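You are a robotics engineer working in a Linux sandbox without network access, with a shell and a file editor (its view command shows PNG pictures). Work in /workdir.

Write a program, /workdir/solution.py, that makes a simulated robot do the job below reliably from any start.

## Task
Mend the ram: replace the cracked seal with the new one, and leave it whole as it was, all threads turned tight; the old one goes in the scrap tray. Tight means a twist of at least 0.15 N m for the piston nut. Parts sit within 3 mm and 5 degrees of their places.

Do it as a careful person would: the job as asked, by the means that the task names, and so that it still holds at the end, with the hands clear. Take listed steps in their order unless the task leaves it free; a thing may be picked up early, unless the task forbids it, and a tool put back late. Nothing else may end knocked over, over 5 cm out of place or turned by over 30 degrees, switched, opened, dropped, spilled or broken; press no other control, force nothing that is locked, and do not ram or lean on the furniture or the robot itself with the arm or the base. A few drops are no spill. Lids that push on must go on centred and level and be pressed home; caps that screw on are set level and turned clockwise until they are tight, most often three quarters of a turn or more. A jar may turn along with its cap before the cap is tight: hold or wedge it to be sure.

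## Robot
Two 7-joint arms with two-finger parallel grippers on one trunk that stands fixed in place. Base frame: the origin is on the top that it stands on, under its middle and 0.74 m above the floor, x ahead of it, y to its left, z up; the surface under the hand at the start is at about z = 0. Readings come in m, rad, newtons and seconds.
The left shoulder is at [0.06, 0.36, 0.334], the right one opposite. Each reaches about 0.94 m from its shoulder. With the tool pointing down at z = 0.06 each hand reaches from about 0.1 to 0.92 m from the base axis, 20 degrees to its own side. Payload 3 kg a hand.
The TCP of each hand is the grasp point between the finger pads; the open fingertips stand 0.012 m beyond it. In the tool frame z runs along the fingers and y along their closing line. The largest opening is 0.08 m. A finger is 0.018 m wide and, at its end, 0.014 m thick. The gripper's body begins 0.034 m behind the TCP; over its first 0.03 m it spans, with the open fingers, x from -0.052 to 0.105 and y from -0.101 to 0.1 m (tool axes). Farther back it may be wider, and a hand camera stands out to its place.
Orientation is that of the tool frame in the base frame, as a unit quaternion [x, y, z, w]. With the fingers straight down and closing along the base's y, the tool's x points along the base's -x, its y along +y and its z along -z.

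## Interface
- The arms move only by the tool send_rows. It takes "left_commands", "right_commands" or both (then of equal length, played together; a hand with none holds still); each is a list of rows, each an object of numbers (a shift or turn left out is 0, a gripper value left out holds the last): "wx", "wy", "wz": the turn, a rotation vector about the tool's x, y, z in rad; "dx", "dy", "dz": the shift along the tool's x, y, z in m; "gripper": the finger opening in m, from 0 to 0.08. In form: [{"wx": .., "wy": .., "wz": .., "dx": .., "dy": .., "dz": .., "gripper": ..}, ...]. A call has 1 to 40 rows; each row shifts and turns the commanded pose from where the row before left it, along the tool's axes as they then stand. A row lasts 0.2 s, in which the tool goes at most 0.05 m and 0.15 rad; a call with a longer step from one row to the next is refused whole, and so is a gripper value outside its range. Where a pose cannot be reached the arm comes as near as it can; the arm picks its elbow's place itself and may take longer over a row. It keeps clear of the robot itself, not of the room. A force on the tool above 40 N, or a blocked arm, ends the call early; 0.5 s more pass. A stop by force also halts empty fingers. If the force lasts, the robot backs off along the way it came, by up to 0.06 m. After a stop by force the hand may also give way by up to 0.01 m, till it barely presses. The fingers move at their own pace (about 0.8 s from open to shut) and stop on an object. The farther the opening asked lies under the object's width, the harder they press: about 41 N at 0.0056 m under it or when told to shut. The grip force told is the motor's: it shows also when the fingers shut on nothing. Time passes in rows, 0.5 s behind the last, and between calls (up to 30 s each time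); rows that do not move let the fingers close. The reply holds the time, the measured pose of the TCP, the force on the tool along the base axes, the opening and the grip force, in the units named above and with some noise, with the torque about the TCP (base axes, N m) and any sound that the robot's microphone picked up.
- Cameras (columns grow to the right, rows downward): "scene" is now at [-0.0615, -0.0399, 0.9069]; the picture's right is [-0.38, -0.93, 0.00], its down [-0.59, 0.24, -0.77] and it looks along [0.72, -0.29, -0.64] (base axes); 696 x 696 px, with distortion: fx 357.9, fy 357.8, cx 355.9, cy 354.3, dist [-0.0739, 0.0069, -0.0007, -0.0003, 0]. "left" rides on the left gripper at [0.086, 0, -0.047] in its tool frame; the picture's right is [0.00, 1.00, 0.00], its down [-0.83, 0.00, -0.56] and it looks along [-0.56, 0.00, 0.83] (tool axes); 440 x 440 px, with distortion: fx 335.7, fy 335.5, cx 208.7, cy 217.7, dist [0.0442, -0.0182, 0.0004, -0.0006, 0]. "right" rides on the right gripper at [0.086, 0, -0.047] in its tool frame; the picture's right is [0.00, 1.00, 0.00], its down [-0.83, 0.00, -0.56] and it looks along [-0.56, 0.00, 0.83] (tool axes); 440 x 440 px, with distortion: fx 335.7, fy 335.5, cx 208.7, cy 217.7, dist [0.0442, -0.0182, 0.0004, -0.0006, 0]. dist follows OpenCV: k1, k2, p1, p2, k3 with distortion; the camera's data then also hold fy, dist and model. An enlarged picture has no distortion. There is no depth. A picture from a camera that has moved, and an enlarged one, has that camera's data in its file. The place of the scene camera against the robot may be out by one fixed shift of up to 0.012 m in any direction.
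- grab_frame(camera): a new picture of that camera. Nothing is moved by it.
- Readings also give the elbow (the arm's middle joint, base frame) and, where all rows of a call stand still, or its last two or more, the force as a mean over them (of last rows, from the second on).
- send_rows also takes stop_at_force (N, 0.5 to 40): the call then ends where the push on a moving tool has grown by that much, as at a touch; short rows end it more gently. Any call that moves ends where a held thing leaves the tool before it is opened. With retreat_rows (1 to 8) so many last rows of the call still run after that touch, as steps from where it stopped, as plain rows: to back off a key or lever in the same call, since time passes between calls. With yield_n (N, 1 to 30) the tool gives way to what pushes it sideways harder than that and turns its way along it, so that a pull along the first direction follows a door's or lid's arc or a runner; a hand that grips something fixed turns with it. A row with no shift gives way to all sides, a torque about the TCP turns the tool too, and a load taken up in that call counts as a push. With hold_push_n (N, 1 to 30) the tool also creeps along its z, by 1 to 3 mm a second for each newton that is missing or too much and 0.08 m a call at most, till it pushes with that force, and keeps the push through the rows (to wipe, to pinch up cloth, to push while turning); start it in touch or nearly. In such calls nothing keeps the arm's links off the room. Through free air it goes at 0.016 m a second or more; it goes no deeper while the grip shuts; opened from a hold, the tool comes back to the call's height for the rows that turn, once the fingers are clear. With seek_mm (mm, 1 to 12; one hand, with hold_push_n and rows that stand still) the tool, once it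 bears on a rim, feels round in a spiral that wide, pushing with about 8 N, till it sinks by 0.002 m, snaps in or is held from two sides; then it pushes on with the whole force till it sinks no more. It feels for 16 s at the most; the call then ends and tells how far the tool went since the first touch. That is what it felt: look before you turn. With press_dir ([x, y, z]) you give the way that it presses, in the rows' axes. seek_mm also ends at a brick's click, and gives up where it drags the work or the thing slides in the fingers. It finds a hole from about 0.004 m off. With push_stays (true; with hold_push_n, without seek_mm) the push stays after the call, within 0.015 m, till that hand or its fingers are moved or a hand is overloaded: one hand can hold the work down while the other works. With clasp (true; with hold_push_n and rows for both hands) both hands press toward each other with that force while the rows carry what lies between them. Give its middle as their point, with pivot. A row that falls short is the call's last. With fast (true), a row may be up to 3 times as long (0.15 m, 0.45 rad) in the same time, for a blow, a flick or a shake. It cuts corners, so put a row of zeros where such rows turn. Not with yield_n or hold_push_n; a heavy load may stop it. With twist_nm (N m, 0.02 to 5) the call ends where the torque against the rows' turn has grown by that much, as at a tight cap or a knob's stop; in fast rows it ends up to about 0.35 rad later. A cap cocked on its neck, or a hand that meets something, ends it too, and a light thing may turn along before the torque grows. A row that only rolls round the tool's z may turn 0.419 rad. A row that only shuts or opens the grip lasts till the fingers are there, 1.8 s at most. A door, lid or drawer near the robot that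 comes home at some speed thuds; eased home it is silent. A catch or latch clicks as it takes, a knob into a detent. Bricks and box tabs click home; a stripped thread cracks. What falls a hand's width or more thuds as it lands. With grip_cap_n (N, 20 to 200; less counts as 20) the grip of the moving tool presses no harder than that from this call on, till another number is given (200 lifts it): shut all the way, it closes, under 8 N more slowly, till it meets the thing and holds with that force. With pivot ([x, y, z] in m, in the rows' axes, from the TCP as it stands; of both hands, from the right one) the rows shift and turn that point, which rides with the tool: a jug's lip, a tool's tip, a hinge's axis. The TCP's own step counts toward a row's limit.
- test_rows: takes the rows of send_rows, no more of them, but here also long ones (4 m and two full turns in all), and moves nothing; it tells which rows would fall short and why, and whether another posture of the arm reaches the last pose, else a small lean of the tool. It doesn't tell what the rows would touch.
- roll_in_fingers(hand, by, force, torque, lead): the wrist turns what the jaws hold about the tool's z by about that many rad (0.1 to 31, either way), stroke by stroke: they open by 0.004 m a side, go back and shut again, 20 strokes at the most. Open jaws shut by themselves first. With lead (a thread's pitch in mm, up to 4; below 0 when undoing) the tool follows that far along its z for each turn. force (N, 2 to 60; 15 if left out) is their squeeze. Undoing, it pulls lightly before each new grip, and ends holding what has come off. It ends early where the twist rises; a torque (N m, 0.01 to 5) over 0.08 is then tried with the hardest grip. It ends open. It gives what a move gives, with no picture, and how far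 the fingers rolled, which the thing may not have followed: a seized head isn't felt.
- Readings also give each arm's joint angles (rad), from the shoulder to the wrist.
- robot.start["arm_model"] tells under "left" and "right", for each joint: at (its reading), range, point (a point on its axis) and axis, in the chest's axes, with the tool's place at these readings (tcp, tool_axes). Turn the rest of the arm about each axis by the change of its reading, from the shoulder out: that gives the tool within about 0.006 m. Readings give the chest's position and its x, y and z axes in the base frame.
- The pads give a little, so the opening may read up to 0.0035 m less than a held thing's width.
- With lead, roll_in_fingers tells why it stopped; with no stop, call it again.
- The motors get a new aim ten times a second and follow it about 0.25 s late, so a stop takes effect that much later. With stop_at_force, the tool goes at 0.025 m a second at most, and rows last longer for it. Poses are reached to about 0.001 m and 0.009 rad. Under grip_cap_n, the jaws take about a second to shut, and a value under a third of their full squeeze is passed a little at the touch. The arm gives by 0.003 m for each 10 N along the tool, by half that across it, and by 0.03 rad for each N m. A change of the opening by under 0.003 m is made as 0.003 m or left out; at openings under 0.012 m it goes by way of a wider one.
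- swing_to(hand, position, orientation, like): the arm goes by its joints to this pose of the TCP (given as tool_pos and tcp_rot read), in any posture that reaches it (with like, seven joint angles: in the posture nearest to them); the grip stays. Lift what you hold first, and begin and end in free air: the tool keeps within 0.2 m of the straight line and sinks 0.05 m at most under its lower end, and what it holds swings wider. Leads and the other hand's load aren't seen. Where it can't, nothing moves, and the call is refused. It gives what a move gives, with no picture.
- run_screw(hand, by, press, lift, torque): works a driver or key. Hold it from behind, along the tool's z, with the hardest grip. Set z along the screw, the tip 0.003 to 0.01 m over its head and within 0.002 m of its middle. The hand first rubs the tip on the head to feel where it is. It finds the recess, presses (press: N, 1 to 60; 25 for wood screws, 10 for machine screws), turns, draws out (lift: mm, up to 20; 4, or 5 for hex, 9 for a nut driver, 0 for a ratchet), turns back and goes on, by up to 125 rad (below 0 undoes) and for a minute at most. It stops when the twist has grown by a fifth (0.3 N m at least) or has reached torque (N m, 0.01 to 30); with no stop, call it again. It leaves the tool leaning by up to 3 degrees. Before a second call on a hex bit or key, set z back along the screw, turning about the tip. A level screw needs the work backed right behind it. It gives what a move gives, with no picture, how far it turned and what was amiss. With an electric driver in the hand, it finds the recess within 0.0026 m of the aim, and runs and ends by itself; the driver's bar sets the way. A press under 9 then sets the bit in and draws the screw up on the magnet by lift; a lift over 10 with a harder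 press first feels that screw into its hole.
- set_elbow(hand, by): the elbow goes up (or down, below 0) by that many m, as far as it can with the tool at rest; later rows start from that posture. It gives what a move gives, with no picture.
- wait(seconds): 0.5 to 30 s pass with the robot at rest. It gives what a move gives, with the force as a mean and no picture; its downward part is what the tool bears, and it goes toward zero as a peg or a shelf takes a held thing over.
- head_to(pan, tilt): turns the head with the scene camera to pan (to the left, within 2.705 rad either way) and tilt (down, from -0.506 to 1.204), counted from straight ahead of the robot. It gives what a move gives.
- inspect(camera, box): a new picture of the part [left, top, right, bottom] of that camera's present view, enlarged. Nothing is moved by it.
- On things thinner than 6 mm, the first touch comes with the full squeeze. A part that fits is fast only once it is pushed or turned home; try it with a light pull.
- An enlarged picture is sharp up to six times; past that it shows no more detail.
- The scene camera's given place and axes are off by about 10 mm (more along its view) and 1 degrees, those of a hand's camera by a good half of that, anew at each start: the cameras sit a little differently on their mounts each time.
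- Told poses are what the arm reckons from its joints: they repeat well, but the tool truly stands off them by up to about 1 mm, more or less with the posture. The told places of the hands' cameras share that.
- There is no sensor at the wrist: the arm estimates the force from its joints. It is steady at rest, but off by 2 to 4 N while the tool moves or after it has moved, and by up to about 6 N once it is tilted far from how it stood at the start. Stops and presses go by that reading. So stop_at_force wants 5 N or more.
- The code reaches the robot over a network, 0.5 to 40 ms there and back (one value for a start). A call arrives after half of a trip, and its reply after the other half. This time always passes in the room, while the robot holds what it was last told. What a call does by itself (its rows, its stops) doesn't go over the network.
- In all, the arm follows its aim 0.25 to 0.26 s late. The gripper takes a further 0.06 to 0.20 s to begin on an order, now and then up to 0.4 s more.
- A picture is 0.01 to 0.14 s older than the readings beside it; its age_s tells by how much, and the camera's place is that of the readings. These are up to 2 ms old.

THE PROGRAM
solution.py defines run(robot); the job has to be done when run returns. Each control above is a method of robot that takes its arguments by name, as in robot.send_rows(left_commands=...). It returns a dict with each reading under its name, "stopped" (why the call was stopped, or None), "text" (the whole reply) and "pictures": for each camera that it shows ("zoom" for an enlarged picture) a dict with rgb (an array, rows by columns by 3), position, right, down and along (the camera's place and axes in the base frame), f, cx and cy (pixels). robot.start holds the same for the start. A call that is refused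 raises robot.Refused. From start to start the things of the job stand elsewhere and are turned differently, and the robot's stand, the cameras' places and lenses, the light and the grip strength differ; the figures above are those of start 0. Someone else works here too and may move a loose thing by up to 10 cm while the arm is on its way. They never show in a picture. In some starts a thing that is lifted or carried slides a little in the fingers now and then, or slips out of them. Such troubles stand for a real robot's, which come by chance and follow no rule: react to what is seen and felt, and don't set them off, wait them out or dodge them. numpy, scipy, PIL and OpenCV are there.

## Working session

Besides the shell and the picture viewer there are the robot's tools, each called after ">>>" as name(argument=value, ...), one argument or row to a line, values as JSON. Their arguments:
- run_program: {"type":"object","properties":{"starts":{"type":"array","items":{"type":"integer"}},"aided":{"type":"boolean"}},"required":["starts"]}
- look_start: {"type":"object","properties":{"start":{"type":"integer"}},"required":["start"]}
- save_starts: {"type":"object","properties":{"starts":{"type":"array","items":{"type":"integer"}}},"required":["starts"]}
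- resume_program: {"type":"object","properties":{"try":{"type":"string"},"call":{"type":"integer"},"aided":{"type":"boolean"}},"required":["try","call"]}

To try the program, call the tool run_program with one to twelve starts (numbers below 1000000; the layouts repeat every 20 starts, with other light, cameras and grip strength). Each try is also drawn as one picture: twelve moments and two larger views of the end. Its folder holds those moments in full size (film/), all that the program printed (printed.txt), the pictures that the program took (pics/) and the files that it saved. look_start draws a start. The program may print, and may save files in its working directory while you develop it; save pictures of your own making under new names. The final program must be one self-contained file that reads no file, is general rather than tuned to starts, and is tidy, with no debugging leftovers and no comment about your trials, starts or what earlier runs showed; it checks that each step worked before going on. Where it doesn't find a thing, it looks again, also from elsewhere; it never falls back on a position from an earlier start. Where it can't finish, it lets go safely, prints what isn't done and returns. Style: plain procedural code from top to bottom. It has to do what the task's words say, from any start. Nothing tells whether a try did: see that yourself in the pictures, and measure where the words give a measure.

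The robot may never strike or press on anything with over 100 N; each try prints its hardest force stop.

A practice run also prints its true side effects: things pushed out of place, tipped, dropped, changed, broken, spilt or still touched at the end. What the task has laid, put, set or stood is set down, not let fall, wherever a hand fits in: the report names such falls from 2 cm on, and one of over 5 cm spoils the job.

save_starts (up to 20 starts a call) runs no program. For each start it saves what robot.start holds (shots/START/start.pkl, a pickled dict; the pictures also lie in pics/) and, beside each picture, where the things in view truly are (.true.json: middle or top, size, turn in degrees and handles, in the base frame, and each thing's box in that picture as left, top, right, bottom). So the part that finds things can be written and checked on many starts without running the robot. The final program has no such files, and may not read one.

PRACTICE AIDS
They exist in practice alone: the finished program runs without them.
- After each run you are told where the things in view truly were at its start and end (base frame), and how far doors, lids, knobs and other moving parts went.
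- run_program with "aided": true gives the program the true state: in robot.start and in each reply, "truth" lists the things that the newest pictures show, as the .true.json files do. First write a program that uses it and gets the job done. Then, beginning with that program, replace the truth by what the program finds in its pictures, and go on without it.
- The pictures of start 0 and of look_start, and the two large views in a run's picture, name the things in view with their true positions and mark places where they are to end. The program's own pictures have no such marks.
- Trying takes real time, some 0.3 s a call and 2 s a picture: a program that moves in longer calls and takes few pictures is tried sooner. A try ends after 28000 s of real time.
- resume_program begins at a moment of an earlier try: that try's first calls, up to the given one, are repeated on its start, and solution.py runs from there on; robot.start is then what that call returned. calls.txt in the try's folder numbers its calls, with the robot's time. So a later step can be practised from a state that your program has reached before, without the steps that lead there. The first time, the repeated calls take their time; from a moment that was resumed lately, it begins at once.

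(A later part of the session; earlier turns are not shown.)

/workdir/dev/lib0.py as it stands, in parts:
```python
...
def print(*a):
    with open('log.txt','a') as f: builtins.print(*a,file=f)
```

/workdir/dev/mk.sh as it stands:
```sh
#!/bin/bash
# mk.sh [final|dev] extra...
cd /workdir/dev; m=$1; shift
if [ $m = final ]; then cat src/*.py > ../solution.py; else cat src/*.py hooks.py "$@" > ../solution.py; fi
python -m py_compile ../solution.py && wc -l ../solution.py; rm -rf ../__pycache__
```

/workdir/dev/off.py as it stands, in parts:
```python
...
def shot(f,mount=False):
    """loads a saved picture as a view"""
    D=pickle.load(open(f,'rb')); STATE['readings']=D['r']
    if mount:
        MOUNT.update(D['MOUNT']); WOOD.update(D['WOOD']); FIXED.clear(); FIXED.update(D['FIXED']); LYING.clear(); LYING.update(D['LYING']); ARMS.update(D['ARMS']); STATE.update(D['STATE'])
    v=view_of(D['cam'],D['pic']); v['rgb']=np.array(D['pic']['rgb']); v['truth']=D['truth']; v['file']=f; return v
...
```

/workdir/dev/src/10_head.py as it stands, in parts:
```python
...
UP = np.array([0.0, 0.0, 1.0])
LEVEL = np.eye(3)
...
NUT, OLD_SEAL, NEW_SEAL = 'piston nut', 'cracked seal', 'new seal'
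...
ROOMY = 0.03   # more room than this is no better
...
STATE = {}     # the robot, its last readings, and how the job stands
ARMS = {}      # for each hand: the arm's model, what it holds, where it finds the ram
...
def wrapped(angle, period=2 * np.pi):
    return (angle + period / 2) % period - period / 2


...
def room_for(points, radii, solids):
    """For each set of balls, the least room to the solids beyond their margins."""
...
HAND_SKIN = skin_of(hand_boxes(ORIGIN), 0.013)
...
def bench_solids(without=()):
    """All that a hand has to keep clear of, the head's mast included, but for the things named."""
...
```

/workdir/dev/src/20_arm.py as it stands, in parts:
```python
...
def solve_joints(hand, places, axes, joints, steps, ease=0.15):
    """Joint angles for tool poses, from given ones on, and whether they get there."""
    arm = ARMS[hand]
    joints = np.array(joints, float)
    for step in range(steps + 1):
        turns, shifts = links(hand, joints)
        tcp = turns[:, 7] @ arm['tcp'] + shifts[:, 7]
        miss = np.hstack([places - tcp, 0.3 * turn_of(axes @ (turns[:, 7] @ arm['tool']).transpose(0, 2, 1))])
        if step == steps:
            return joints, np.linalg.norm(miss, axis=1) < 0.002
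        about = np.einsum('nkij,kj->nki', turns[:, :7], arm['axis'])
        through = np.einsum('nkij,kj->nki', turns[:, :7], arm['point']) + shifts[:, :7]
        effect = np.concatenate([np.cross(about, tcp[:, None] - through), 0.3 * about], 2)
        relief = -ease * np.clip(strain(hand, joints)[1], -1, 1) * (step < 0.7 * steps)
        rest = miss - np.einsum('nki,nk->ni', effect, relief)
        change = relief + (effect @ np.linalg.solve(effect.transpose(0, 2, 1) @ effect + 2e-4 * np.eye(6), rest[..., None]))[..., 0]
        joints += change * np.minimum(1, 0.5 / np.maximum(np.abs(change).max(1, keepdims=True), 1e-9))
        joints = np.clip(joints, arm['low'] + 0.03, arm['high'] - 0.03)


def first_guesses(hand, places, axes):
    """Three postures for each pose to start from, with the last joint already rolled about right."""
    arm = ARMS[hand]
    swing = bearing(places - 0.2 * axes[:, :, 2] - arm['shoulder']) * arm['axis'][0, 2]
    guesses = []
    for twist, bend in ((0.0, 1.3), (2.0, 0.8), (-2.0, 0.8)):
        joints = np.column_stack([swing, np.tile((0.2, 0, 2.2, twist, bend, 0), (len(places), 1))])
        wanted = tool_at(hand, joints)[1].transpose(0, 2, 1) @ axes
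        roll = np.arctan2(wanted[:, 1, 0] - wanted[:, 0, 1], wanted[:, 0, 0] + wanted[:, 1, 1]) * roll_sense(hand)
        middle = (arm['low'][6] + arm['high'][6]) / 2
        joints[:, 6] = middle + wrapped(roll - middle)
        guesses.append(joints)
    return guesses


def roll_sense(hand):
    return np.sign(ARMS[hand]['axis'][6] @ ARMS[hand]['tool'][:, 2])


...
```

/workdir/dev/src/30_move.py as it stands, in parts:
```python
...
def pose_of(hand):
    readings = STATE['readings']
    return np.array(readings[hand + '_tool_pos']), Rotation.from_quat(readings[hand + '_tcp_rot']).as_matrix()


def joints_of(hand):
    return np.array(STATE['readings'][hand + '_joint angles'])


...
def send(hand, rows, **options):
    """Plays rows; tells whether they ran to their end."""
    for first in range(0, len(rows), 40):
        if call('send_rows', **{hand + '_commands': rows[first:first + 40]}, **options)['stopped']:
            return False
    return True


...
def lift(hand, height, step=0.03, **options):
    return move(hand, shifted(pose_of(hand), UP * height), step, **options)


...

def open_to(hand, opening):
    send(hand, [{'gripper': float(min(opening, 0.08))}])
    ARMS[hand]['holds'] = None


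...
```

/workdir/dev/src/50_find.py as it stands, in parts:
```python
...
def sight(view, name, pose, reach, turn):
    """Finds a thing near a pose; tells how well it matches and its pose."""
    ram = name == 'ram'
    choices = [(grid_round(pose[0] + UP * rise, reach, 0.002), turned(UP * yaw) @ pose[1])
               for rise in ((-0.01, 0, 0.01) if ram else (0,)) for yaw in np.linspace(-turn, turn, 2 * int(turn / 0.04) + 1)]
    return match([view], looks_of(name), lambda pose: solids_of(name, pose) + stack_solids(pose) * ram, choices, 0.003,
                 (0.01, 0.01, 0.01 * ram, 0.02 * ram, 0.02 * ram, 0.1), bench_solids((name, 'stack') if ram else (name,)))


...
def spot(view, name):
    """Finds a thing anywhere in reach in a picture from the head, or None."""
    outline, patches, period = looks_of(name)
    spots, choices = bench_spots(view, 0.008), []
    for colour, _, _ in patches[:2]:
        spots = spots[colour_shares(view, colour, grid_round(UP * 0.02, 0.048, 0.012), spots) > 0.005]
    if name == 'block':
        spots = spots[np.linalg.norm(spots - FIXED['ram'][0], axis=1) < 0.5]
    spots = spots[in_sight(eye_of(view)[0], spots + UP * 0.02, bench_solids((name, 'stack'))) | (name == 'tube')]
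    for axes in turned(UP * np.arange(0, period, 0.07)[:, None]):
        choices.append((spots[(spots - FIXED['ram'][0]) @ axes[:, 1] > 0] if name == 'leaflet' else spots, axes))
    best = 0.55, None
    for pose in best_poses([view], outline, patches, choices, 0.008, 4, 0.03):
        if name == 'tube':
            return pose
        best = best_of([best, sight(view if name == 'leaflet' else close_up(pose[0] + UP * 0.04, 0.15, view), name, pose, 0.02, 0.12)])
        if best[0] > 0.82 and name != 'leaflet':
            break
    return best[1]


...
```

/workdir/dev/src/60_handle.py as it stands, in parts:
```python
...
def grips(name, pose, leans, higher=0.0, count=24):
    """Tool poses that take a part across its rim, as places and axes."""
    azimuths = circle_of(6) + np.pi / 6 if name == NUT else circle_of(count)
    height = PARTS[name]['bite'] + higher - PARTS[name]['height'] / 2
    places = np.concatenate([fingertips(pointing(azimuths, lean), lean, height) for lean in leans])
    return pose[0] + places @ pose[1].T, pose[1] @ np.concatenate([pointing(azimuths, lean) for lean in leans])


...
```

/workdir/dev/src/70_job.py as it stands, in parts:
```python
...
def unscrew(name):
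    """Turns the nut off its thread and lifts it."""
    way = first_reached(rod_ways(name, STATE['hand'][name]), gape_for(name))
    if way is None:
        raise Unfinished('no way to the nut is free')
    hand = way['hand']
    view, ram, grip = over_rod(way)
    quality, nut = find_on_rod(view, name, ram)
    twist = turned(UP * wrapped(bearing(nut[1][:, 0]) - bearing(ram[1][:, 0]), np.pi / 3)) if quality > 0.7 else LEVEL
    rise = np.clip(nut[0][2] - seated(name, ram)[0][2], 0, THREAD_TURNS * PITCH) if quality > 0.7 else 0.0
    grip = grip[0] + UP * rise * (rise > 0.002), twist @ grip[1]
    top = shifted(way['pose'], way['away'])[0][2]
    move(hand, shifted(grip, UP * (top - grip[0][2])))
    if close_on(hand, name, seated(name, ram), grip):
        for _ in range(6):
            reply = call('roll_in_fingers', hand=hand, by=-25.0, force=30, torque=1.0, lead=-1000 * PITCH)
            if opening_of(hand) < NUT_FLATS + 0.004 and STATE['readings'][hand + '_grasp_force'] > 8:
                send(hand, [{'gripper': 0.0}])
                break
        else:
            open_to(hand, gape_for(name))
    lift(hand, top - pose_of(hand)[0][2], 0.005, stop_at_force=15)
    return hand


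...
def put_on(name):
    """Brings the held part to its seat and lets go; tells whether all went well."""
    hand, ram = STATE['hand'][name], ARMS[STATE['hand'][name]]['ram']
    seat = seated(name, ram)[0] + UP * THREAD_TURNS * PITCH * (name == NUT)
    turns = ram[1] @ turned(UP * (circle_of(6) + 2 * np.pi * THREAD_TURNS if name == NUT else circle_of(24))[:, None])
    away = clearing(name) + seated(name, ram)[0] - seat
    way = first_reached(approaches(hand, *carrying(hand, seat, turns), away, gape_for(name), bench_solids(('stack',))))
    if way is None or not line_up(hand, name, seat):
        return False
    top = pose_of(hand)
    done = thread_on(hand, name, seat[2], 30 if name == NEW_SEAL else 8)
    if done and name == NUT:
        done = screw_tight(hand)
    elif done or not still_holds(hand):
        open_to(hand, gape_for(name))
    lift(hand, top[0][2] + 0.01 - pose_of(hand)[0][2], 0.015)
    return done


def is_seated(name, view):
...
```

```bash
cd /workdir && python - <<'E'
import re
def sub(f,a,b,n=1):
    s=open(f).read(); assert s.count(a)>=1,(f,a); s=s.replace(a,b) if n==0 else s.replace(a,b,n); open(f,'w').write(s)
sub('dev/src/50_find.py',"bench_solids((name, 'stack') if ram else (name,)))","bench_solids((name, 'mast') + ('stack',) * ram))")
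sub('dev/src/50_find.py',"bench_solids((name, 'stack'))) | (name == 'tube')]","bench_solids((name, 'stack', 'mast'))) | (name == 'tube')]")
sub('dev/src/20_arm.py',"""    joints = np.array(joints, float)
    for step in range(steps + 1):""","""    joints = np.array(joints, float)
    low, high = np.minimum(arm['low'] + 0.03, joints), np.maximum(arm['high'] - 0.03, joints)
    stuck = np.zeros(joints.shape, bool)
    for step in range(steps + 1):""")
sub('dev/src/20_arm.py',"0.3 * about], 2)\n","0.3 * about], 2) * ~stuck[..., None]\n")
sub('dev/src/20_arm.py',"""        joints = np.clip(joints, arm['low'] + 0.03, arm['high'] - 0.03)""","""        stuck = (joints < low) | (joints > high)
        joints = np.clip(joints, low, high)""")
sub('dev/src/20_arm.py',"""        joints[:, 6] = middle + wrapped(roll - middle)
        guesses.append(joints)""","""        joints[:, 6] = middle + wrapped(roll - middle)
        guesses.append(np.clip(joints, arm['low'] + 0.03, arm['high'] - 0.03))""")
sub('dev/src/30_move.py',"""def open_to(hand, opening):""","""def unwind(hand, joints):
    \"\"\"Rolls the wrist back to where it stands in a posture.\"\"\"
    roll = (joints[6] - joints_of(hand)[6]) * roll_sense(hand)
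    count = int(abs(roll) / 0.3) + 1
    send(hand, [{'wz': float(roll / count)}] * count)


def open_to(hand, opening):""")
sub('dev/src/70_job.py',"""    lift(hand, top - pose_of(hand)[0][2], 0.005, stop_at_force=15)
    return hand""","""    lift(hand, top - pose_of(hand)[0][2], 0.005, stop_at_force=15)
    unwind(hand, way['before'])
    return hand""")
sub('dev/src/70_job.py',"""    lift(hand, top[0][2] + 0.01 - pose_of(hand)[0][2], 0.015)
    return done""","""    lift(hand, top[0][2] + 0.01 - pose_of(hand)[0][2], 0.015)
    if name == NUT:
        unwind(hand, way['before'])
    return done""")
E
mkdir -p dev/calbak && cp dev/cal*.pkl dev/calbak/ && time python dev/t7.py
```

```text
0 ([4.0, -9.2], 0.9) ([-2.1, 2.2], 0.8) [([-1.0, 0.7], -0.2), ([-1.1, 0.0], -0.1)] | ([-2.0, 0.1], 0.4) ([-1.1, 0.4], -0.5) ([-1.1, 1.8], 0.3) [1.0, 0.31] 9 r.93 r.93 r.86 r.85 r.85 r.83 r.82 r.82 r.95 r.97 r.94 l.80 l.78 l.66 l.68 t.92 b.94
1 ([-14.1, 13.3], -0.3) ([-6.4, 7.5], -0.3) [([-0.4, 0.8], 0.1), ([-0.1, 1.1], -0.2)] | ([4.0, 3.5], -0.2) ([-0.1, 2.6], -0.0) ([-1.0, 0.6], -0.1) [0.64, -0.64] 9 r.85 r.85 r.86 r.84 r.85 r.81 r.86 r.91 r.80 r.81 r.86 l.87 l.85 l.62 l.61 t.88 b.92
2 ([13.8, -6.0], -0.3) ([11.4, -5.2], -0.2) [([-0.5, -0.6], 0.0), ([-0.6, -0.4], 0.1)] | ([4.2, 0.6], -0.3) ([-0.6, -0.0], -0.3) ([0.3, -0.1], 0.3) [0.64, -0.44] 10 r.81 r.42 r.34 r.52 r.81 r.98 r.85 r.79 r.80 r.97 r.84 r.88 r.79 r.82 l.89 l.76 l.64 l.58 t.72 t.71 t.45 b.96
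3 ([-3.0, -10.4], -0.5) ([-7.3, -8.2], -0.5) [([0.7, 0.4], -0.1), ([-0.1, 0.9], -0.3)] | ([5.6, 1.6], -0.7) ([-2.1, 2.1], 0.2) ([1.0, -0.7], 0.2) [0.64, -0.64] 9 r.85 r.84 r.87 r.90 r.87 r.87 r.87 r.91 r.80 r.80 r.85 l.88 l.84 l.61 l.61 t.57 t.55 t.51 t.39 b.92
4 ([-2.2, 3.7], -0.8) ([-11.8, -9.5], -0.8) [([0.3, -0.0], -0.7), ([0.4, 0.6], -0.1)] | ([4.5, 0.8], -0.6) ([-6.4, -1.4], -0.7) ([1.8, 1.9], -0.3) [0.85, -0.32] 9 r.91 r.91 r.84 r.92 r.96 r.87 r.82 r.86 r.85 r.85 r.92 l.85 l.85 l.57 l.73 t.87 b.94
5 ([-0.0, -6.7], 0.2) ([4.4, 1.3], 0.2) [([0.7, -0.2], 0.2), ([1.0, 0.4], 0.2)] | ([5.7, 1.6], -0.0) ([1.0, 0.3], -0.2) ([0.0, -0.6], -0.4) [0.64, -0.64] 9 r.86 r.86 r.86 r.83 r.87 r.81 r.87 r.87 r.79 r.80 r.86 l.88 l.78 l.60 l.59 t.80 t.66 t.59 b.97
6 ([-13.0, 0.9], -0.4) ([-7.6, -3.0], -0.4) [([1.1, -0.0], -0.2), ([1.4, 1.0], 0.1)] | ([-2.0, 3.4], -0.0) ([-2.2, -2.4], 0.4) ([1.9, 0.5], 0.6) [1.06, 0.29] 8 r.92 r.93 r.81 r.79 r.83 r.81 r.78 r.80 r.90 r.95 r.93 l.78 l.79 l.69 l.78 t.92 b.96
7 ([-4.0, -9.1], -0.1) ([-6.2, -9.5], -0.1) [([-1.4, -0.4], -0.0), ([-0.9, -0.7], 0.1)] | ([3.1, -0.9], -0.4) ([-3.5, -0.8], 1.0) ([-1.6, -0.2], -0.4) [0.54, -0.59] 9 r.87 r.87 r.91 r.86 r.85 r.87 r.85 r.82 r.91 r.87 r.87 l.89 l.81 l.88 l.61 t.80 t.60 t.51 t.43 b.90
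8 ([22.9, 10.7], 0.2) ([9.9, 2.5], 0.2) [([0.9, -1.0], 0.3), ([1.1, 0.1], 0.1)] | ([1.8, -3.2], 2.5) ([1.8, -0.6], 1.0) ([1.1, -2.4], 0.7) [0.88, -0.3] 8 r.89 r.89 r.80 r.90 r.96 r.86 r.80 r.88 r.88 r.88 r.89 l.83 l.80 l.60 l.61 t.91 b.00
9 ([-10.7, 27.2], -0.5) ([-4.0, 15.8], -0.4) [([0.3, -0.6], 0.5), ([1.2, -1.0], 0.1)] | ([1.2, -0.0], 1.6) ([-0.8, -1.3], 0.3) ([-1.1, -0.2], 0.5) [0.64, -0.63] 9 r.84 r.84 r.87 r.81 r.81 r.82 r.86 r.91 r.81 r.80 r.85 l.86 l.88 l.61 l.56 t.94 b.97
10 ([-12.6, 13.7], 0.5) ([-4.4, 11.1], 0.6) [([0.4, -0.7], 0.1), ([0.5, -1.3], 0.1)] | ([4.0, -0.1], 0.0) ([1.6, 2.2], 0.5) ([0.4, -1.4], -0.5) [0.64, -0.64] 8 r.85 r.85 r.86 r.81 r.82 r.82 r.83 r.89 r.76 r.78 r.86 l.87 l.78 l.62 l.62 t.91 b.83
11 ([10.7, 0.7], 0.5) ([5.9, 6.1], 0.5) [([0.5, -0.3], -0.1), ([0.7, -0.6], -0.1)] | ([1.9, -4.8], 2.3) ([0.1, -2.3], 0.6) ([0.8, -0.1], 0.5) [0.88, -0.22] 8 r.83 r.84 r.83 r.80 r.96 r.82 r.79 r.80 r.79 r.81 r.83 l.80 l.59 l.74 l.68 t.97 b.90
12 ([2.4, -17.8], -0.4) ([-1.4, -13.1], -0.5) [([0.0, -0.6], -0.1), ([0.3, -0.8], -0.1)] | ([0.4, -0.9], 0.7) ([-1.2, 1.4], -0.8) ([1.1, -0.6], 0.5) [1.01, 0.29] 8 r.94 r.94 r.81 r.83 r.84 r.85 r.80 r.83 r.94 r.97 r.95 l.78 l.69 l.68 l.69 t.93 b.96
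13 ([-1.8, 8.4], -0.3) ([3.4, 6.0], -0.3) [([-0.6, -1.0], -0.0), ([-0.3, -1.2], 0.0)] | ([1.9, -7.8], 3.4) ([-2.4, 0.0], -0.6) ([1.1, -0.2], 0.6) [1.0, 0.3] 8 r.94 r.94 r.85 r.84 r.87 r.85 r.79 r.82 r.93 r.95 r.94 l.80 l.79 l.66 l.67 t.90 b.97
14 ([-0.2, 2.7], 0.1) ([9.0, 0.4], 0.1) [([0.7, -0.7], -0.2), ([1.2, -0.3], -0.1)] | ([3.1, 1.2], -0.0) ([-2.8, -0.8], -0.4) ([2.2, 0.2], -0.2) [0.84, -0.22] 8 r.85 r.85 r.83 r.82 r.97 r.85 r.86 r.79 r.78 r.87 r.85 l.85 l.61 l.74 l.60 t.84 b.84
15 ([-4.6, 1.9], 0.2) ([-3.0, -6.8], 0.2) [([-0.1, -0.9], 0.0), ([-0.2, -0.4], -0.2)] | ([-2.8, -1.1], 0.6) ([-1.2, -0.3], 0.6) ([0.9, -1.7], 0.2) [1.01, 0.28] 8 r.96 r.96 r.87 r.87 r.82 r.83 r.78 r.83 r.92 r.95 r.95 l.79 l.65 l.69 l.78 t.89 b.96
16 ([-17.3, 1.3], -0.1) ([-6.8, -6.2], 0.1) [([-0.0, -0.0], -0.2), ([0.9, 0.3], -0.0)] | ([-2.2, -1.8], 1.3) ([-4.4, 0.2], -0.3) ([1.2, 0.5], 0.5) [0.85, -0.21] 9 r.78 r.64 r.55 r.33 r.79 r.83 r.81 r.95 r.92 r.82 r.79 r.82 r.85 r.83 l.80 l.58 l.65 l.66 t.80 t.77 t.64 t.54 b.90
17 ([9.6, 19.9], 0.1) ([-0.6, 9.8], 0.1) [([-0.8, -1.0], 0.3), ([-0.5, -0.9], -0.1)] | ([2.3, -2.3], 2.0) ([0.3, 1.8], 0.6) ([-0.5, -2.2], 0.6) [0.85, -0.27] 7 r.89 r.89 r.85 r.98 r.97 r.87 r.81 r.86 r.89 r.89 r.90 l.82 l.83 l.55 l.67 t.92 b.90
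18 ([7.6, -7.8], -0.3) ([10.9, -5.4], -0.3) [([-0.3, 1.1], -0.2), ([-0.1, 0.8], -0.2)] | ([4.4, 0.0], 0.0) ([-4.5, 2.9], -0.9) ([0.7, 1.6], -0.3) [0.67, -0.34] 8 r.85 r.85 r.82 r.80 r.93 r.96 r.85 r.86 r.87 r.81 r.85 l.91 l.91 l.62 l.57 t.92 b.94
19 ([-2.2, 13.2], 0.3) ([3.0, 7.7], 0.3) [([-0.7, -0.6], 0.1), ([-0.4, -1.0], 0.0)] | ([2.4, 1.2], 0.7) ([-2.0, -0.4], 0.0) ([-0.7, -1.4], 0.3) [1.01, 0.29] 8 r.94 r.94 r.88 r.87 r.90 r.90 r.80 r.82 r.94 r.96 r.95 l.83 l.76 l.68 l.57 t.88 b.95
real	2m49.026s
user	2m48.056s
sys	0m1.558s
```

```bash
cd /workdir && dev/mk.sh dev
```

```text
1768 ../solution.py
```

>>> run_program(
  starts=[0],
  aided=true,
)

```text
start 0: the program ran to its end; ended at 579 s after 259 calls; force stops 0; side effects: ram seal old is still touched; picture: runs/018_start0/film.png
truly, at the start (base frame, m): piston body middle [0.55, -0.06, 0.083], turned 0.0 degrees; guide ring middle [0.55, -0.06, 0.072], turned 0.0 degrees; backing ring middle [0.55, -0.06, 0.079], turned 0.0 degrees; new seal middle [0.52, -0.183, 0.005], turned -76.0 degrees; backing ring middle [0.55, -0.06, 0.095], turned 0.0 degrees; guide ring middle [0.55, -0.06, 0.102], turned 0.0 degrees; piston plate middle [0.55, -0.06, 0.112], turned 0.0 degrees; buffer ring middle [0.55, -0.06, 0.121], turned 0.0 degrees; cushion sleeve middle [0.55, -0.06, 0.135], turned 0.0 degrees; thick washer middle [0.55, -0.06, 0.148], turned 0.0 degrees; piston nut middle [0.55, -0.06, 0.157], turned 0.0 degrees; cracked seal middle [0.55, -0.06, 0.087], turned 0.0 degrees; ram scrap top [0.828, -0.108, 0.004], turned 26.0 degrees; leaflet middle [0.569, 0.271, 0.133], turned 18.0 degrees
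truly, at the end (base frame, m): piston body middle [0.55, -0.06, 0.083], turned 1.0 degrees; guide ring middle [0.549, -0.061, 0.072], turned 1.0 degrees; backing ring middle [0.549, -0.061, 0.079], turned 1.0 degrees; new seal middle [0.52, -0.183, 0.005], turned -76.0 degrees; backing ring middle [0.721, -0.001, 0.003], turned -120.0 degrees; guide ring middle [0.3, -0.12, 0.004], turned -30.0 degrees; piston plate middle [0.661, -0.239, 0.005], turned -31.0 degrees; buffer ring middle [0.42, 0.03, 0.005], turned 1.0 degrees; cushion sleeve middle [0.36, -0.18, 0.01], turned -30.0 degrees; thick washer middle [0.391, -0.089, 0.003], turned 0.0 degrees; piston nut middle [0.659, 0.061, 0.007], turned -1.0 degrees; cracked seal middle [0.55, -0.06, 0.184], turned 2.0 degrees; ram scrap top [0.828, -0.108, 0.004], turned 26.0 degrees; seal block middle [0.293, 0.023, 0.008], turned -35.0 degrees; leaflet middle [0.569, 0.271, 0.133], turned 18.0 degrees; scrap tray middle [0.828, -0.108, 0.016], turned 26.0 degrees
Not done: there is no place to set the cracked seal down.
The left hand stays where it is.
```

```bash
cd /workdir && cut -c1-260 runs/018_start0/log.txt
```

```text
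[   0.0] survey @0
[   3.5]  swing right ([ 0.1154 -0.8476  0.4071] tilt6)  -> True  p[ 0.1162 -0.8478  0.4068] op0.08 F[1.4, -2.2, 2.1] 
[   6.5]  swing left ([0.1153 0.8478 0.4069] tilt6)  -> True  p[0.1152 0.8478 0.4066] op0.08 F[0.3, 0.1, 1.2] 
[   7.7]  spot #1 ram -> ([ 0.5553 -0.0696 -0.0165] tilt1)   
[   7.7]  calibrate (#3) ([ 0.5553 -0.0696 -0.0165] tilt1) 0.0300 -> ([ 0.5467 -0.0576 -0.    ] tilt0)   
[  10.1]  spot #4 leaflet -> ([0.5879 0.1795 0.    ] tilt0)   
[  10.1]  spot #4 tray -> ([ 0.8248 -0.1022  0.    ] tilt0)   
[  10.1]  spot #4 block -> ([0.2892 0.0218 0.    ] tilt0)   
[  10.1]  spot #4 tube -> ([1.004 0.32  0.   ] tilt0)   
[  43.1]  calibrate (#7 #8 ..4) ([ 0.5467 -0.0576 -0.    ] tilt0) 0.0300 -> ([ 0.5491 -0.0593 -0.    ] tilt0)   
[  51.1]  swing right ([ 0.1154 -0.8476  0.4071] tilt6)  -> True  p[ 0.1151 -0.8482  0.4067] op0.08 F[1.5, -2.0, 0.5] 
[  82.1]  calibrate (#11 #12 ..4) ([ 0.5491 -0.0593 -0.    ] tilt0) 0.0300 -> ([ 0.5489 -0.06   -0.    ] tilt0)   
[  89.1]  swing left ([0.1153 0.8478 0.4069] tilt6)  -> True  p[0.1151 0.8476 0.4067] op0.08 F[0.1, 0.0, 0.0] 
[  90.1]  calibrate (#16) ([ 0.5489 -0.06   -0.    ] tilt0) 0.0003 -> ([ 0.5489 -0.06   -0.    ] tilt0)   
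[  91.7]  spot #17 leaflet -> ([0.5956 0.178  0.    ] tilt0)   
[  91.7]  spot #17 tray -> ([ 0.827  -0.1086  0.    ] tilt0)   
[  91.7]  spot #17 block -> ([0.2921 0.0231 0.    ] tilt0)   
[  91.7]  spot #17 tube -> ([1.004 0.312 0.   ] tilt0)   
[  91.7]  search new seal [ 0.5489 -0.06   -0.    ] @55
[  96.2]   find_lying (#21) new seal [ 0.5489 -0.06    0.    ] -> (0.9635 ([ 0.5168 -0.1826  0.0094] tilt1)) TRUE [0.52, -0.183, 0.005] y-76.0 t0  
[ 112.0]     find_flat (#22 #23) new seal [ 0.5196 -0.1821  0.005 ] -> (0.9623 ([ 0.5191 -0.182   0.005 ] tilt0)) TRUE [0.52, -0.183, 0.005] y-76.0 t0  
[ 112.0]    find_lying (#22 #23) new seal [ 0.5168 -0.1826  0.0094] -> (0.9623 ([ 0.5191 -0.182   0.005 ] tilt0)) TRUE [0.52, -0.183, 0.005] y-76.0 t0  
[ 112.0]   look_closely new seal [ 0.5168 -0.1826  0.0094] -> True TRUE [0.52, -0.183, 0.005] y-76.0 t0  15s
[ 112.0]  search -> None TRUE [0.52, -0.183, 0.005] y-76.0 t0  19s
[ 112.0] survey -> None   117s
[ 112.0] strip piston nut @66
[ 120.1]   swing right ([ 0.1154 -0.8476  0.4071] tilt6)  -> True  p[ 0.1148 -0.8477  0.4067] op0.08 F[1.0, -3.4, 0.5] 4s
[ 129.7]  first_reached (<left c0.2 az90 l0 [ 0.5489 -0.06    0.1655]> <left c0.2 az150 l0 [ 0.5489 -0.06    0.1655]> ..6) 0.0330 -> <left c0.2 az90 l0 [ 0.5489 -0.06    0.1655]>   13s
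[ 129.7]  find_rod #24 -> ([ 0.5487 -0.0599  0.    ] tilt0)   
[ 129.7]  find_on_rod #24 piston nut ([ 0.5487 -0.0599  0.    ] tilt0) -> (0.9649 ([ 0.5488 -0.0605  0.1577] tilt0)) TRUE [0.55, -0.06, 0.157] y0.0 t0  
[ 137.7]  close_on left piston nut ([ 0.5487 -0.0599  0.1575] tilt0) -> True TRUE [0.55, -0.06, 0.157] y0.0 t0 p[ 0.55   -0.0597  0.1659] op0.0184 F[3.3, -2.2, 0.2] 11s
[ 200.7]    #82 roll_in_fingers: fingers rolled: -15.708 | strokes: 6
[ 273.8]    #83 roll_in_fingers: fingers rolled: -15.708 | strokes: 6
[ 318.5]    #84 roll_in_fingers: fingers rolled: -9.425 | strokes: 4 | stopped: it has come off its thread and is still held
[ 323.7]  park left None @87
[ 327.4]   first_reached (<left c1.4 az90 l0 [0.66   0.0603 0.0154]> <left c1.4 az120 l0 [0.6599 0.0602 0.0154]> ..337) -> <left c1.4 az90 l0 [0.66   0.0603 0.0154]>   5s
[ 332.0]    lower left 0.0070 6 -> -0.0001 TRUE [0.659, 0.061, 0.007] y-1.0 t1 p[0.6593 0.0609 0.0153] op0.0182 F[-1.5, 0.2, 3.4] 
[ 334.7]    find_flat (#25) piston nut [0.6593 0.0607 0.007 ] -> (0.9286 ([0.658  0.0604 0.007 ] tilt0)) TRUE [0.659, 0.061, 0.007] y-1.0 t0  
[ 334.7]   set_down <left c1.4 az90 l0 [0.66   0.0603 0.0154]> -> True   9s
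[ 334.7]  park -> True  p[0.6605 0.0606 0.0652] op0.0274 F[0.3, -2.1, 0.0] 15s
[ 334.7] strip -> None TRUE [0.659, 0.061, 0.007] y-1.0 t0  270s
[ 334.7] strip thick washer @95
[ 339.9]  first_reached (<left c0.1 az60 l48 [ 0.5475 -0.0625  0.161 ]> <left c0.1 az75 l48 [ 0.5482 -0.0628  0.161 ]> ..20) 0.0460 -> <left c0.1 az60 l48 [ 0.5475 -0.0625  0.161 ]>   4s
[ 339.9]  find_rod #26 -> ([ 0.5489 -0.0603  0.    ] tilt0)   
[ 348.4]  close_on left thick washer ([ 0.5489 -0.0603  0.148 ] tilt0) -> True TRUE [0.55, -0.06, 0.148] y0.0 t1 p[ 0.5473 -0.064   0.1613] op0.0306 F[3.7, -2.8, 0.6] 6s
[ 351.5]  park left None @109
[ 355.1]   first_reached (<left c1.4 az59 l48 [ 0.388  -0.0935  0.0158]> <left c1.4 az59 l48 [ 0.388  -0.0635  0.0158]> ..193) -> <left c1.4 az59 l48 [ 0.388  -0.0935  0.0158]>   4s
[ 359.9]    lower left 0.0025 6 -> -0.0003 TRUE [0.391, -0.089, 0.003] y0.0 t1 p[ 0.3881 -0.0932  0.0155] op0.0306 F[0.2, 0.1, 4.5] 
[ 362.4]    find_flat (#27) thick washer [ 0.3902 -0.0897  0.0025] -> (0.9259 ([ 0.3901 -0.0888  0.0025] tilt0)) TRUE [0.391, -0.089, 0.003] y0.0 t0  
[ 362.4]   set_down <left c1.4 az59 l48 [ 0.388  -0.0935  0.0158]> -> True   8s
[ 362.4]  park -> True  p[ 0.389  -0.0934  0.0642] op0.0406 F[0.9, 0.6, 0.3] 13s
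[ 362.4] strip -> None TRUE [0.391, -0.089, 0.003] y0.0 t0  27s
[ 362.4] strip cushion sleeve @117
[ 365.6]  first_reached (<left c0.0 az60 l48 [ 0.5475 -0.0625  0.1442]> <left c0.1 az45 l48 [ 0.5469 -0.062   0.1442]> ..20) 0.0400 -> <left c0.0 az60 l48 [ 0.5475 -0.0625  0.1442]>   
[ 365.6]  find_rod #28 -> ([ 0.5492 -0.0602  0.    ] tilt0)   
[ 374.6]  close_on left cushion sleeve ([ 0.5492 -0.0602  0.1355] tilt0) -> True TRUE [0.55, -0.06, 0.136] y0.0 t0 p[ 0.5483 -0.0626  0.1444] op0.0253 F[3.3, -2.9, 1.0] 7s
[ 378.5]  park left None @130
[ 382.6]   first_reached (<left c1.8 az30 l48 [ 0.3578 -0.1813  0.0189]> <left c1.9 az60 l48 [ 0.3587 -0.1822  0.0189]> ..156) -> <left c1.8 az30 l48 [ 0.3578 -0.1813  0.0189]>   5s
[ 387.2]    lower left 0.0100 6 -> -0.0001 TRUE [0.36, -0.18, 0.01] y-30.0 t0 p[ 0.3575 -0.1818  0.0188] op0.0253 F[0.4, 0.3, 4.2] 
[ 390.0]    find_flat (#29) cushion sleeve [ 0.3597 -0.1806  0.01  ] -> (0.8789 ([ 0.359  -0.1803  0.01  ] tilt0)) TRUE [0.36, -0.18, 0.01] y-30.0 t0  
[ 390.0]   set_down <left c1.8 az30 l48 [ 0.3578 -0.1813  0.0189]> -> True   8s
[ 390.0]  park -> True  p[ 0.3575 -0.1808  0.0692] op0.0342 F[-0.4, 0.1, -0.4] 13s
[ 390.0] strip -> None TRUE [0.36, -0.18, 0.01] y-30.0 t0  30s
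[ 390.0] strip buffer ring @138
[ 394.1]  first_reached (<left c0.1 az45 l48 [ 0.5469 -0.062   0.1332]> <left c0.1 az60 l48 [ 0.5475 -0.0625  0.1332]> ..20) 0.0520 -> <left c0.1 az45 l48 [ 0.5469 -0.062   0.1332]>   
[ 394.1]  find_rod #30 -> ([ 0.5488 -0.0601  0.    ] tilt0)   
[ 399.7]  close_on left buffer ring ([ 0.5488 -0.0601  0.121 ] tilt0) -> True TRUE [0.55, -0.06, 0.121] y0.0 t1 p[ 0.5476 -0.062   0.1331] op0.0358 F[2.9, -2.5, 1.2] 4s
[ 404.0]  park left None @148
[ 407.5]   first_reached (<left c1.9 az45 l48 [0.4185 0.0285 0.0166]> <left c2.1 az15 l48 [ 0.2979 -0.1206  0.0166]> ..113) -> <left c1.9 az45 l48 [0.4185 0.0285 0.0166]>   6s
[ 412.3]    #153 send_rows: stopped in row 10 (left hand): the force on the tool changed by as much as was asked; the commanded pose now lies on the row's line, as far along as the tool got
[ 412.3]    lower left 0.0045 6 -> -0.0000 TRUE [0.42, 0.029, 0.005] y1.0 t0 p[0.4179 0.0273 0.0166] op0.0358 F[-0.7, 0.5, 2.0] 
[ 414.6]    find_flat (#31) buffer ring [0.4194 0.0289 0.0045] -> (0.9588 ([0.4187 0.0296 0.0045] tilt0)) TRUE [0.42, 0.03, 0.005] y1.0 t0  
[ 414.6]   set_down <left c1.9 az45 l48 [0.4185 0.0285 0.0166]> -> True   8s
[ 414.6]  park -> True  p[0.4186 0.0285 0.0662] op0.0459 F[0.5, -0.4, 0.3] 15s
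[ 414.6] strip -> None TRUE [0.42, 0.03, 0.005] y1.0 t0  28s
[ 414.6] strip piston plate @156
[ 419.0]  first_reached (<left c0.1 az30 l48 [ 0.5464 -0.0614  0.1232]> <left c0.1 az45 l48 [ 0.5469 -0.062   0.1232]> ..20) 0.0630 -> <left c0.1 az30 l48 [ 0.5464 -0.0614  0.1232]>   4s
[ 419.0]  find_rod #32 -> ([ 0.5489 -0.06    0.    ] tilt0)   
[ 429.0]  close_on left piston plate ([ 0.5489 -0.06    0.1115] tilt0) -> True TRUE [0.55, -0.06, 0.112] y-1.0 t0 p[ 0.5463 -0.0618  0.1229] op0.0482 F[0.3, -2.5, 0.7] 13s
[ 433.7]  park left None @170
[ 437.4]   first_reached (<left c2.2 az0 l48 [ 0.6569 -0.24    0.0164]> <left c2.3 az30 l48 [ 0.2973 -0.1216  0.0164]> ..111) -> <left c2.2 az0 l48 [ 0.6569 -0.24    0.0164]>   4s
[ 442.0]    lower left 0.0050 6 -> 0.0003 TRUE [0.661, -0.239, 0.005] y-31.0 t0 p[ 0.6571 -0.2397  0.0167] op0.0482 F[2.3, 0.0, 3.3] 
[ 444.7]    find_flat (#33) piston plate [ 0.6603 -0.2397  0.005 ] -> (0.9353 ([ 0.66   -0.2394  0.005 ] tilt0)) TRUE [0.661, -0.239, 0.005] y-31.0 t0  
[ 444.7]   set_down <left c2.2 az0 l48 [ 0.6569 -0.24    0.0164]> -> True   8s
[ 444.7]  park -> True  p[ 0.6566 -0.2398  0.0646] op0.0573 F[-0.1, -1.5, -0.9] 13s
[ 444.7] strip -> None TRUE [0.661, -0.239, 0.005] y-31.0 t0  39s
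[ 444.7] strip guide ring @178
[ 449.2]  first_reached (<left c0.1 az45 l48 [ 0.5469 -0.062   0.1147]> <left c0.1 az60 l48 [ 0.5475 -0.0625  0.1147]> ..20) 0.0640 -> <left c0.1 az45 l48 [ 0.5469 -0.062   0.1147]>   4s
[ 449.2]  find_rod #34 -> ([ 0.5489 -0.0602  0.    ] tilt0)   
[ 459.9]  close_on left guide ring ([ 0.5489 -0.0602  0.102 ] tilt0) -> True TRUE [0.55, -0.06, 0.102] y0.0 t0 p[ 0.5471 -0.0627  0.1146] op0.0486 F[0.5, -2.1, 0.2] 12s
[ 464.9]  park left None @192
[ 469.2]   first_reached (<left c2.2 az15 l48 [ 0.297  -0.1208  0.0166]> <left c2.3 az-75 l48 [0.7192 0.003  0.0166]> ..159) -> <left c2.2 az15 l48 [ 0.297  -0.1208  0.0166]>   6s
[ 473.8]    lower left 0.0040 6 -> -0.0002 TRUE [0.3, -0.12, 0.004] y-30.0 t0 p[ 0.2966 -0.1208  0.0164] op0.0486 F[-0.5, 0.9, 4.4] 
[ 476.5]    find_flat (#35) guide ring [ 0.2995 -0.12    0.004 ] -> (0.9105 ([ 0.299  -0.1198  0.0041] tilt0)) TRUE [0.3, -0.12, 0.004] y-30.0 t0  
[ 476.5]   set_down <left c2.2 az15 l48 [ 0.297  -0.1208  0.0166]> -> True   8s
[ 476.5]  park -> True  p[ 0.2971 -0.1206  0.066 ] op0.0586 F[1.1, -0.5, -0.5] 14s
[ 476.5] strip -> None TRUE [0.3, -0.12, 0.004] y-30.0 t0  38s
[ 476.5] strip backing ring @200
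[ 480.9]  first_reached (<left c0.1 az45 l48 [ 0.5469 -0.062   0.1084]> <left c0.1 az30 l48 [ 0.5464 -0.0614  0.1084]> ..20) 0.0650 -> <left c0.1 az45 l48 [ 0.5469 -0.062   0.1084]>   3s
[ 480.9]  find_rod #36 -> ([ 0.549  -0.0602  0.    ] tilt0)   
[ 490.8]  close_on left backing ring ([ 0.549  -0.0602  0.095 ] tilt0) -> True TRUE [0.549, -0.059, 0.095] y0.0 t0 p[ 0.547  -0.0623  0.1085] op0.0493 F[1.0, -1.3, 2.5] 9s
[ 496.1]  park left None @213
[ 498.6] REFUSED swing_to it found no way there; nothing moved
[ 498.6]    swing left ([0.7193 0.0029 0.35  ] tilt48)  -> False TRUE [0.549, -0.059, 0.337] y0.0 t0 p[ 0.5468 -0.0614  0.3502] op0.0493 F[0.5, -1.1, -0.5] 
[ 501.2]    swing left ([0.3942 0.0321 0.5287] tilt2)  -> True TRUE [0.399, 0.027, 0.518] y78.0 t50 p[0.3938 0.0326 0.529 ] op0.0493 F[1.4, -1.4, 0.2] 3s
[ 504.7]    swing left ([0.7193 0.0029 0.35  ] tilt48)  -> True TRUE [0.721, 0.0, 0.336] y-120.0 t0 p[0.7198 0.0035 0.3497] op0.0493 F[0.1, -2.2, -0.5] 4s
[ 507.9]   first_reached (<left c2.3 az-75 l48 [0.7193 0.0029 0.0165]> <left c2.3 az-75 l48 [0.7493 0.0029 0.0165]> ..120) -> <left c2.3 az-75 l48 [0.7193 0.0029 0.0165]>   15s
[ 512.5]    lower left 0.0030 6 -> 0.0002 TRUE [0.721, -0.001, 0.003] y-120.0 t0 p[0.7199 0.0026 0.0167] op0.0493 F[-0.2, -1.4, 4.6] 
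[ 514.8]    find_flat (#37) backing ring [ 0.7206 -0.0002  0.003 ] -> (0.8600 ([ 0.7197 -0.0004  0.0031] tilt0)) TRUE [0.721, -0.001, 0.003] y-120.0 t0  
[ 514.8]   set_down <left c2.3 az-75 l48 [0.7193 0.0029 0.0165]> -> True   8s
[ 514.8]  park -> True  p[0.7196 0.0024 0.0659] op0.0592 F[0.7, -0.8, -0.8] 23s
[ 514.8] strip -> None TRUE [0.721, -0.001, 0.003] y-120.0 t0  45s
[ 514.8] strip cracked seal @225
[ 514.8]  pull_off cracked seal @225
[ 523.5]    swing left ([0.1153 0.8478 0.4069] tilt6)  -> True  p[0.1148 0.8474 0.4069] op0.0653 F[0.7, -0.3, 1.2] 
[ 531.5]   first_reached (<right c1.0 az105 l76 [ 0.5515 -0.0684  0.0646]>) 0.0700 -> <right c1.0 az105 l76 [ 0.5515 -0.0684  0.0646]>   11s
[ 539.8]   find_rod #38 -> ([ 0.5487 -0.0596  0.    ] tilt0)   
[ 560.0]   close_on left cracked seal ([ 0.5487 -0.0596  0.087 ] tilt0) -> True TRUE [0.549, -0.061, 0.087] y2.0 t0 p[ 0.5478 -0.054   0.0993] op0.0493 F[0.8, -2.1, -0.1] 37s
[ 572.8]   swing right ([ 0.1154 -0.8476  0.4071] tilt6)  -> True  p[ 0.1155 -0.8476  0.4073] op0.0706 F[0.2, -1.9, 0.5] 4s
[ 572.8]  pull_off -> left TRUE [0.55, -0.06, 0.184] y2.0 t0  101s
[ 572.8]  tray_grip -> (right 0.2793)   
[ 572.8]  park left (right 0.2793) @257
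[ 572.8]   first_reached () -> None   
[ 579.0] park left @258
[ 579.0]  first_reached () -> None   
[ 579.0] END 708s real 258 calls 38 pictures
```

View /workdir/runs/018_start0/film.png

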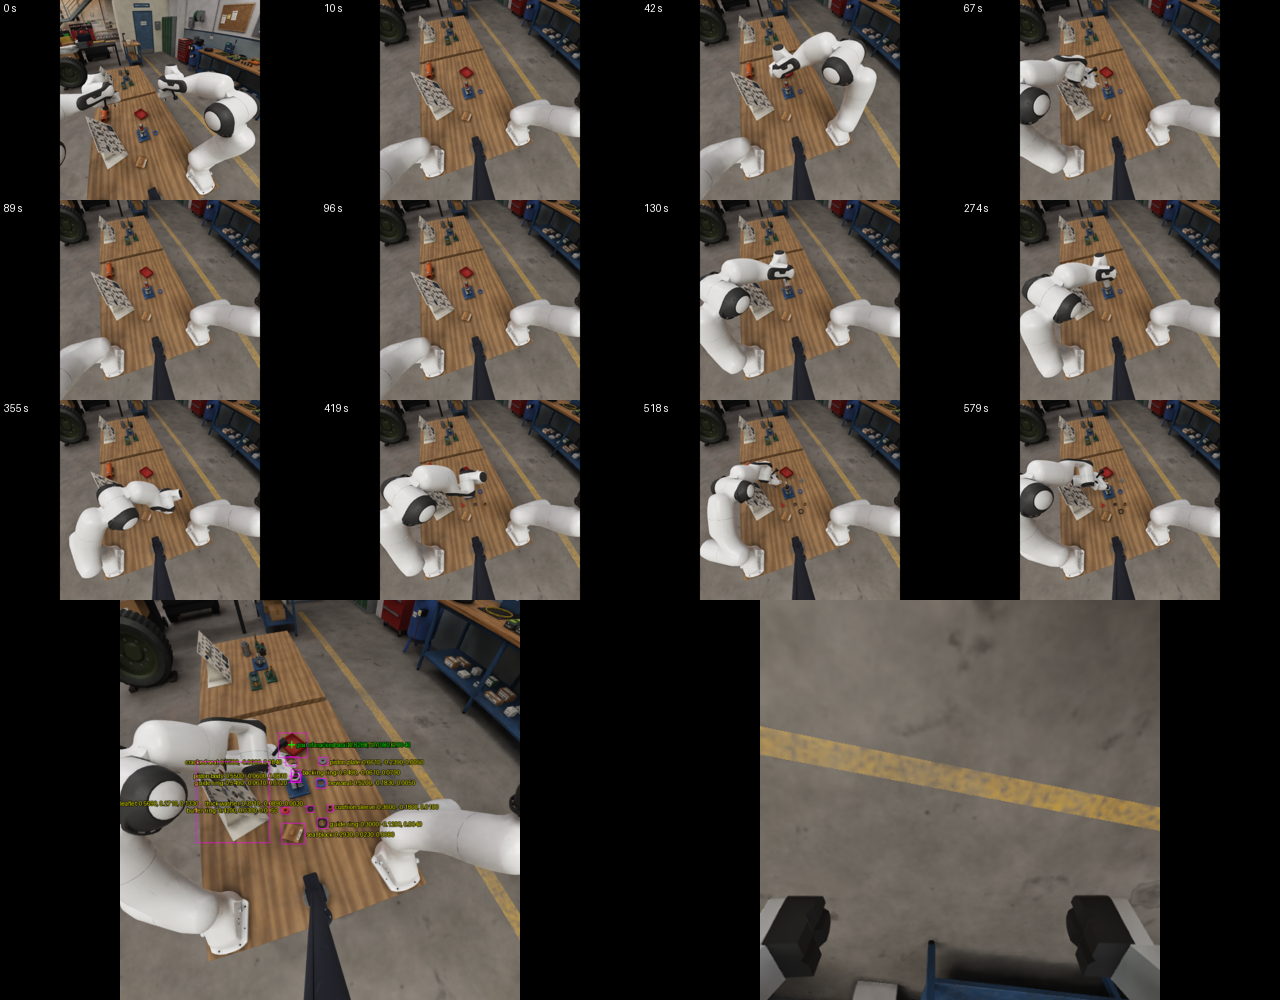

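```bash
cd /workdir && tail -5 runs/018_start0/calls.txt | cut -c1-200; cat > dev/t15.py <<'E'
exec(open('/workdir/dev/off.py').read())
v=shot('runs/018_start0/s038_over_rod.pkl',True)
print(pose_of('left'), np.degrees(np.arccos(-pose_of('left')[1][2,2])))
ram=ARMS['left']['ram']
for lean in (48,58):
    places,axes=grips(OLD_SEAL,(np.array([0,0,0.005]),LEVEL),[np.radians(lean)])
    sk=places[0]+HAND_SKIN@axes[0].T; print(lean,sk[:,2].min())
solids=bench_solids()
spots = STATE['bare'][room_for(STATE['bare'][:, None] + UP * 0.005, 0.03, solids) >= ROOMY]
print(len(STATE['bare']),len(spots))
E
python dev/t15.py
```

```text
254 567.2 s send_rows
255 567.2 s test_rows
256 569.6 s send_rows
257 572.8 s swing_to
258 579.0 s send_rows
(array([ 0.55 , -0.053,  0.194]), array([[ 0.139, -0.965,  0.22 ],
       [-0.509, -0.26 , -0.82 ],
       [ 0.849,  0.002, -0.528]])) 58.1260177809879
48 0.0090197823701064
58 -0.003495710441317027
686 487
```

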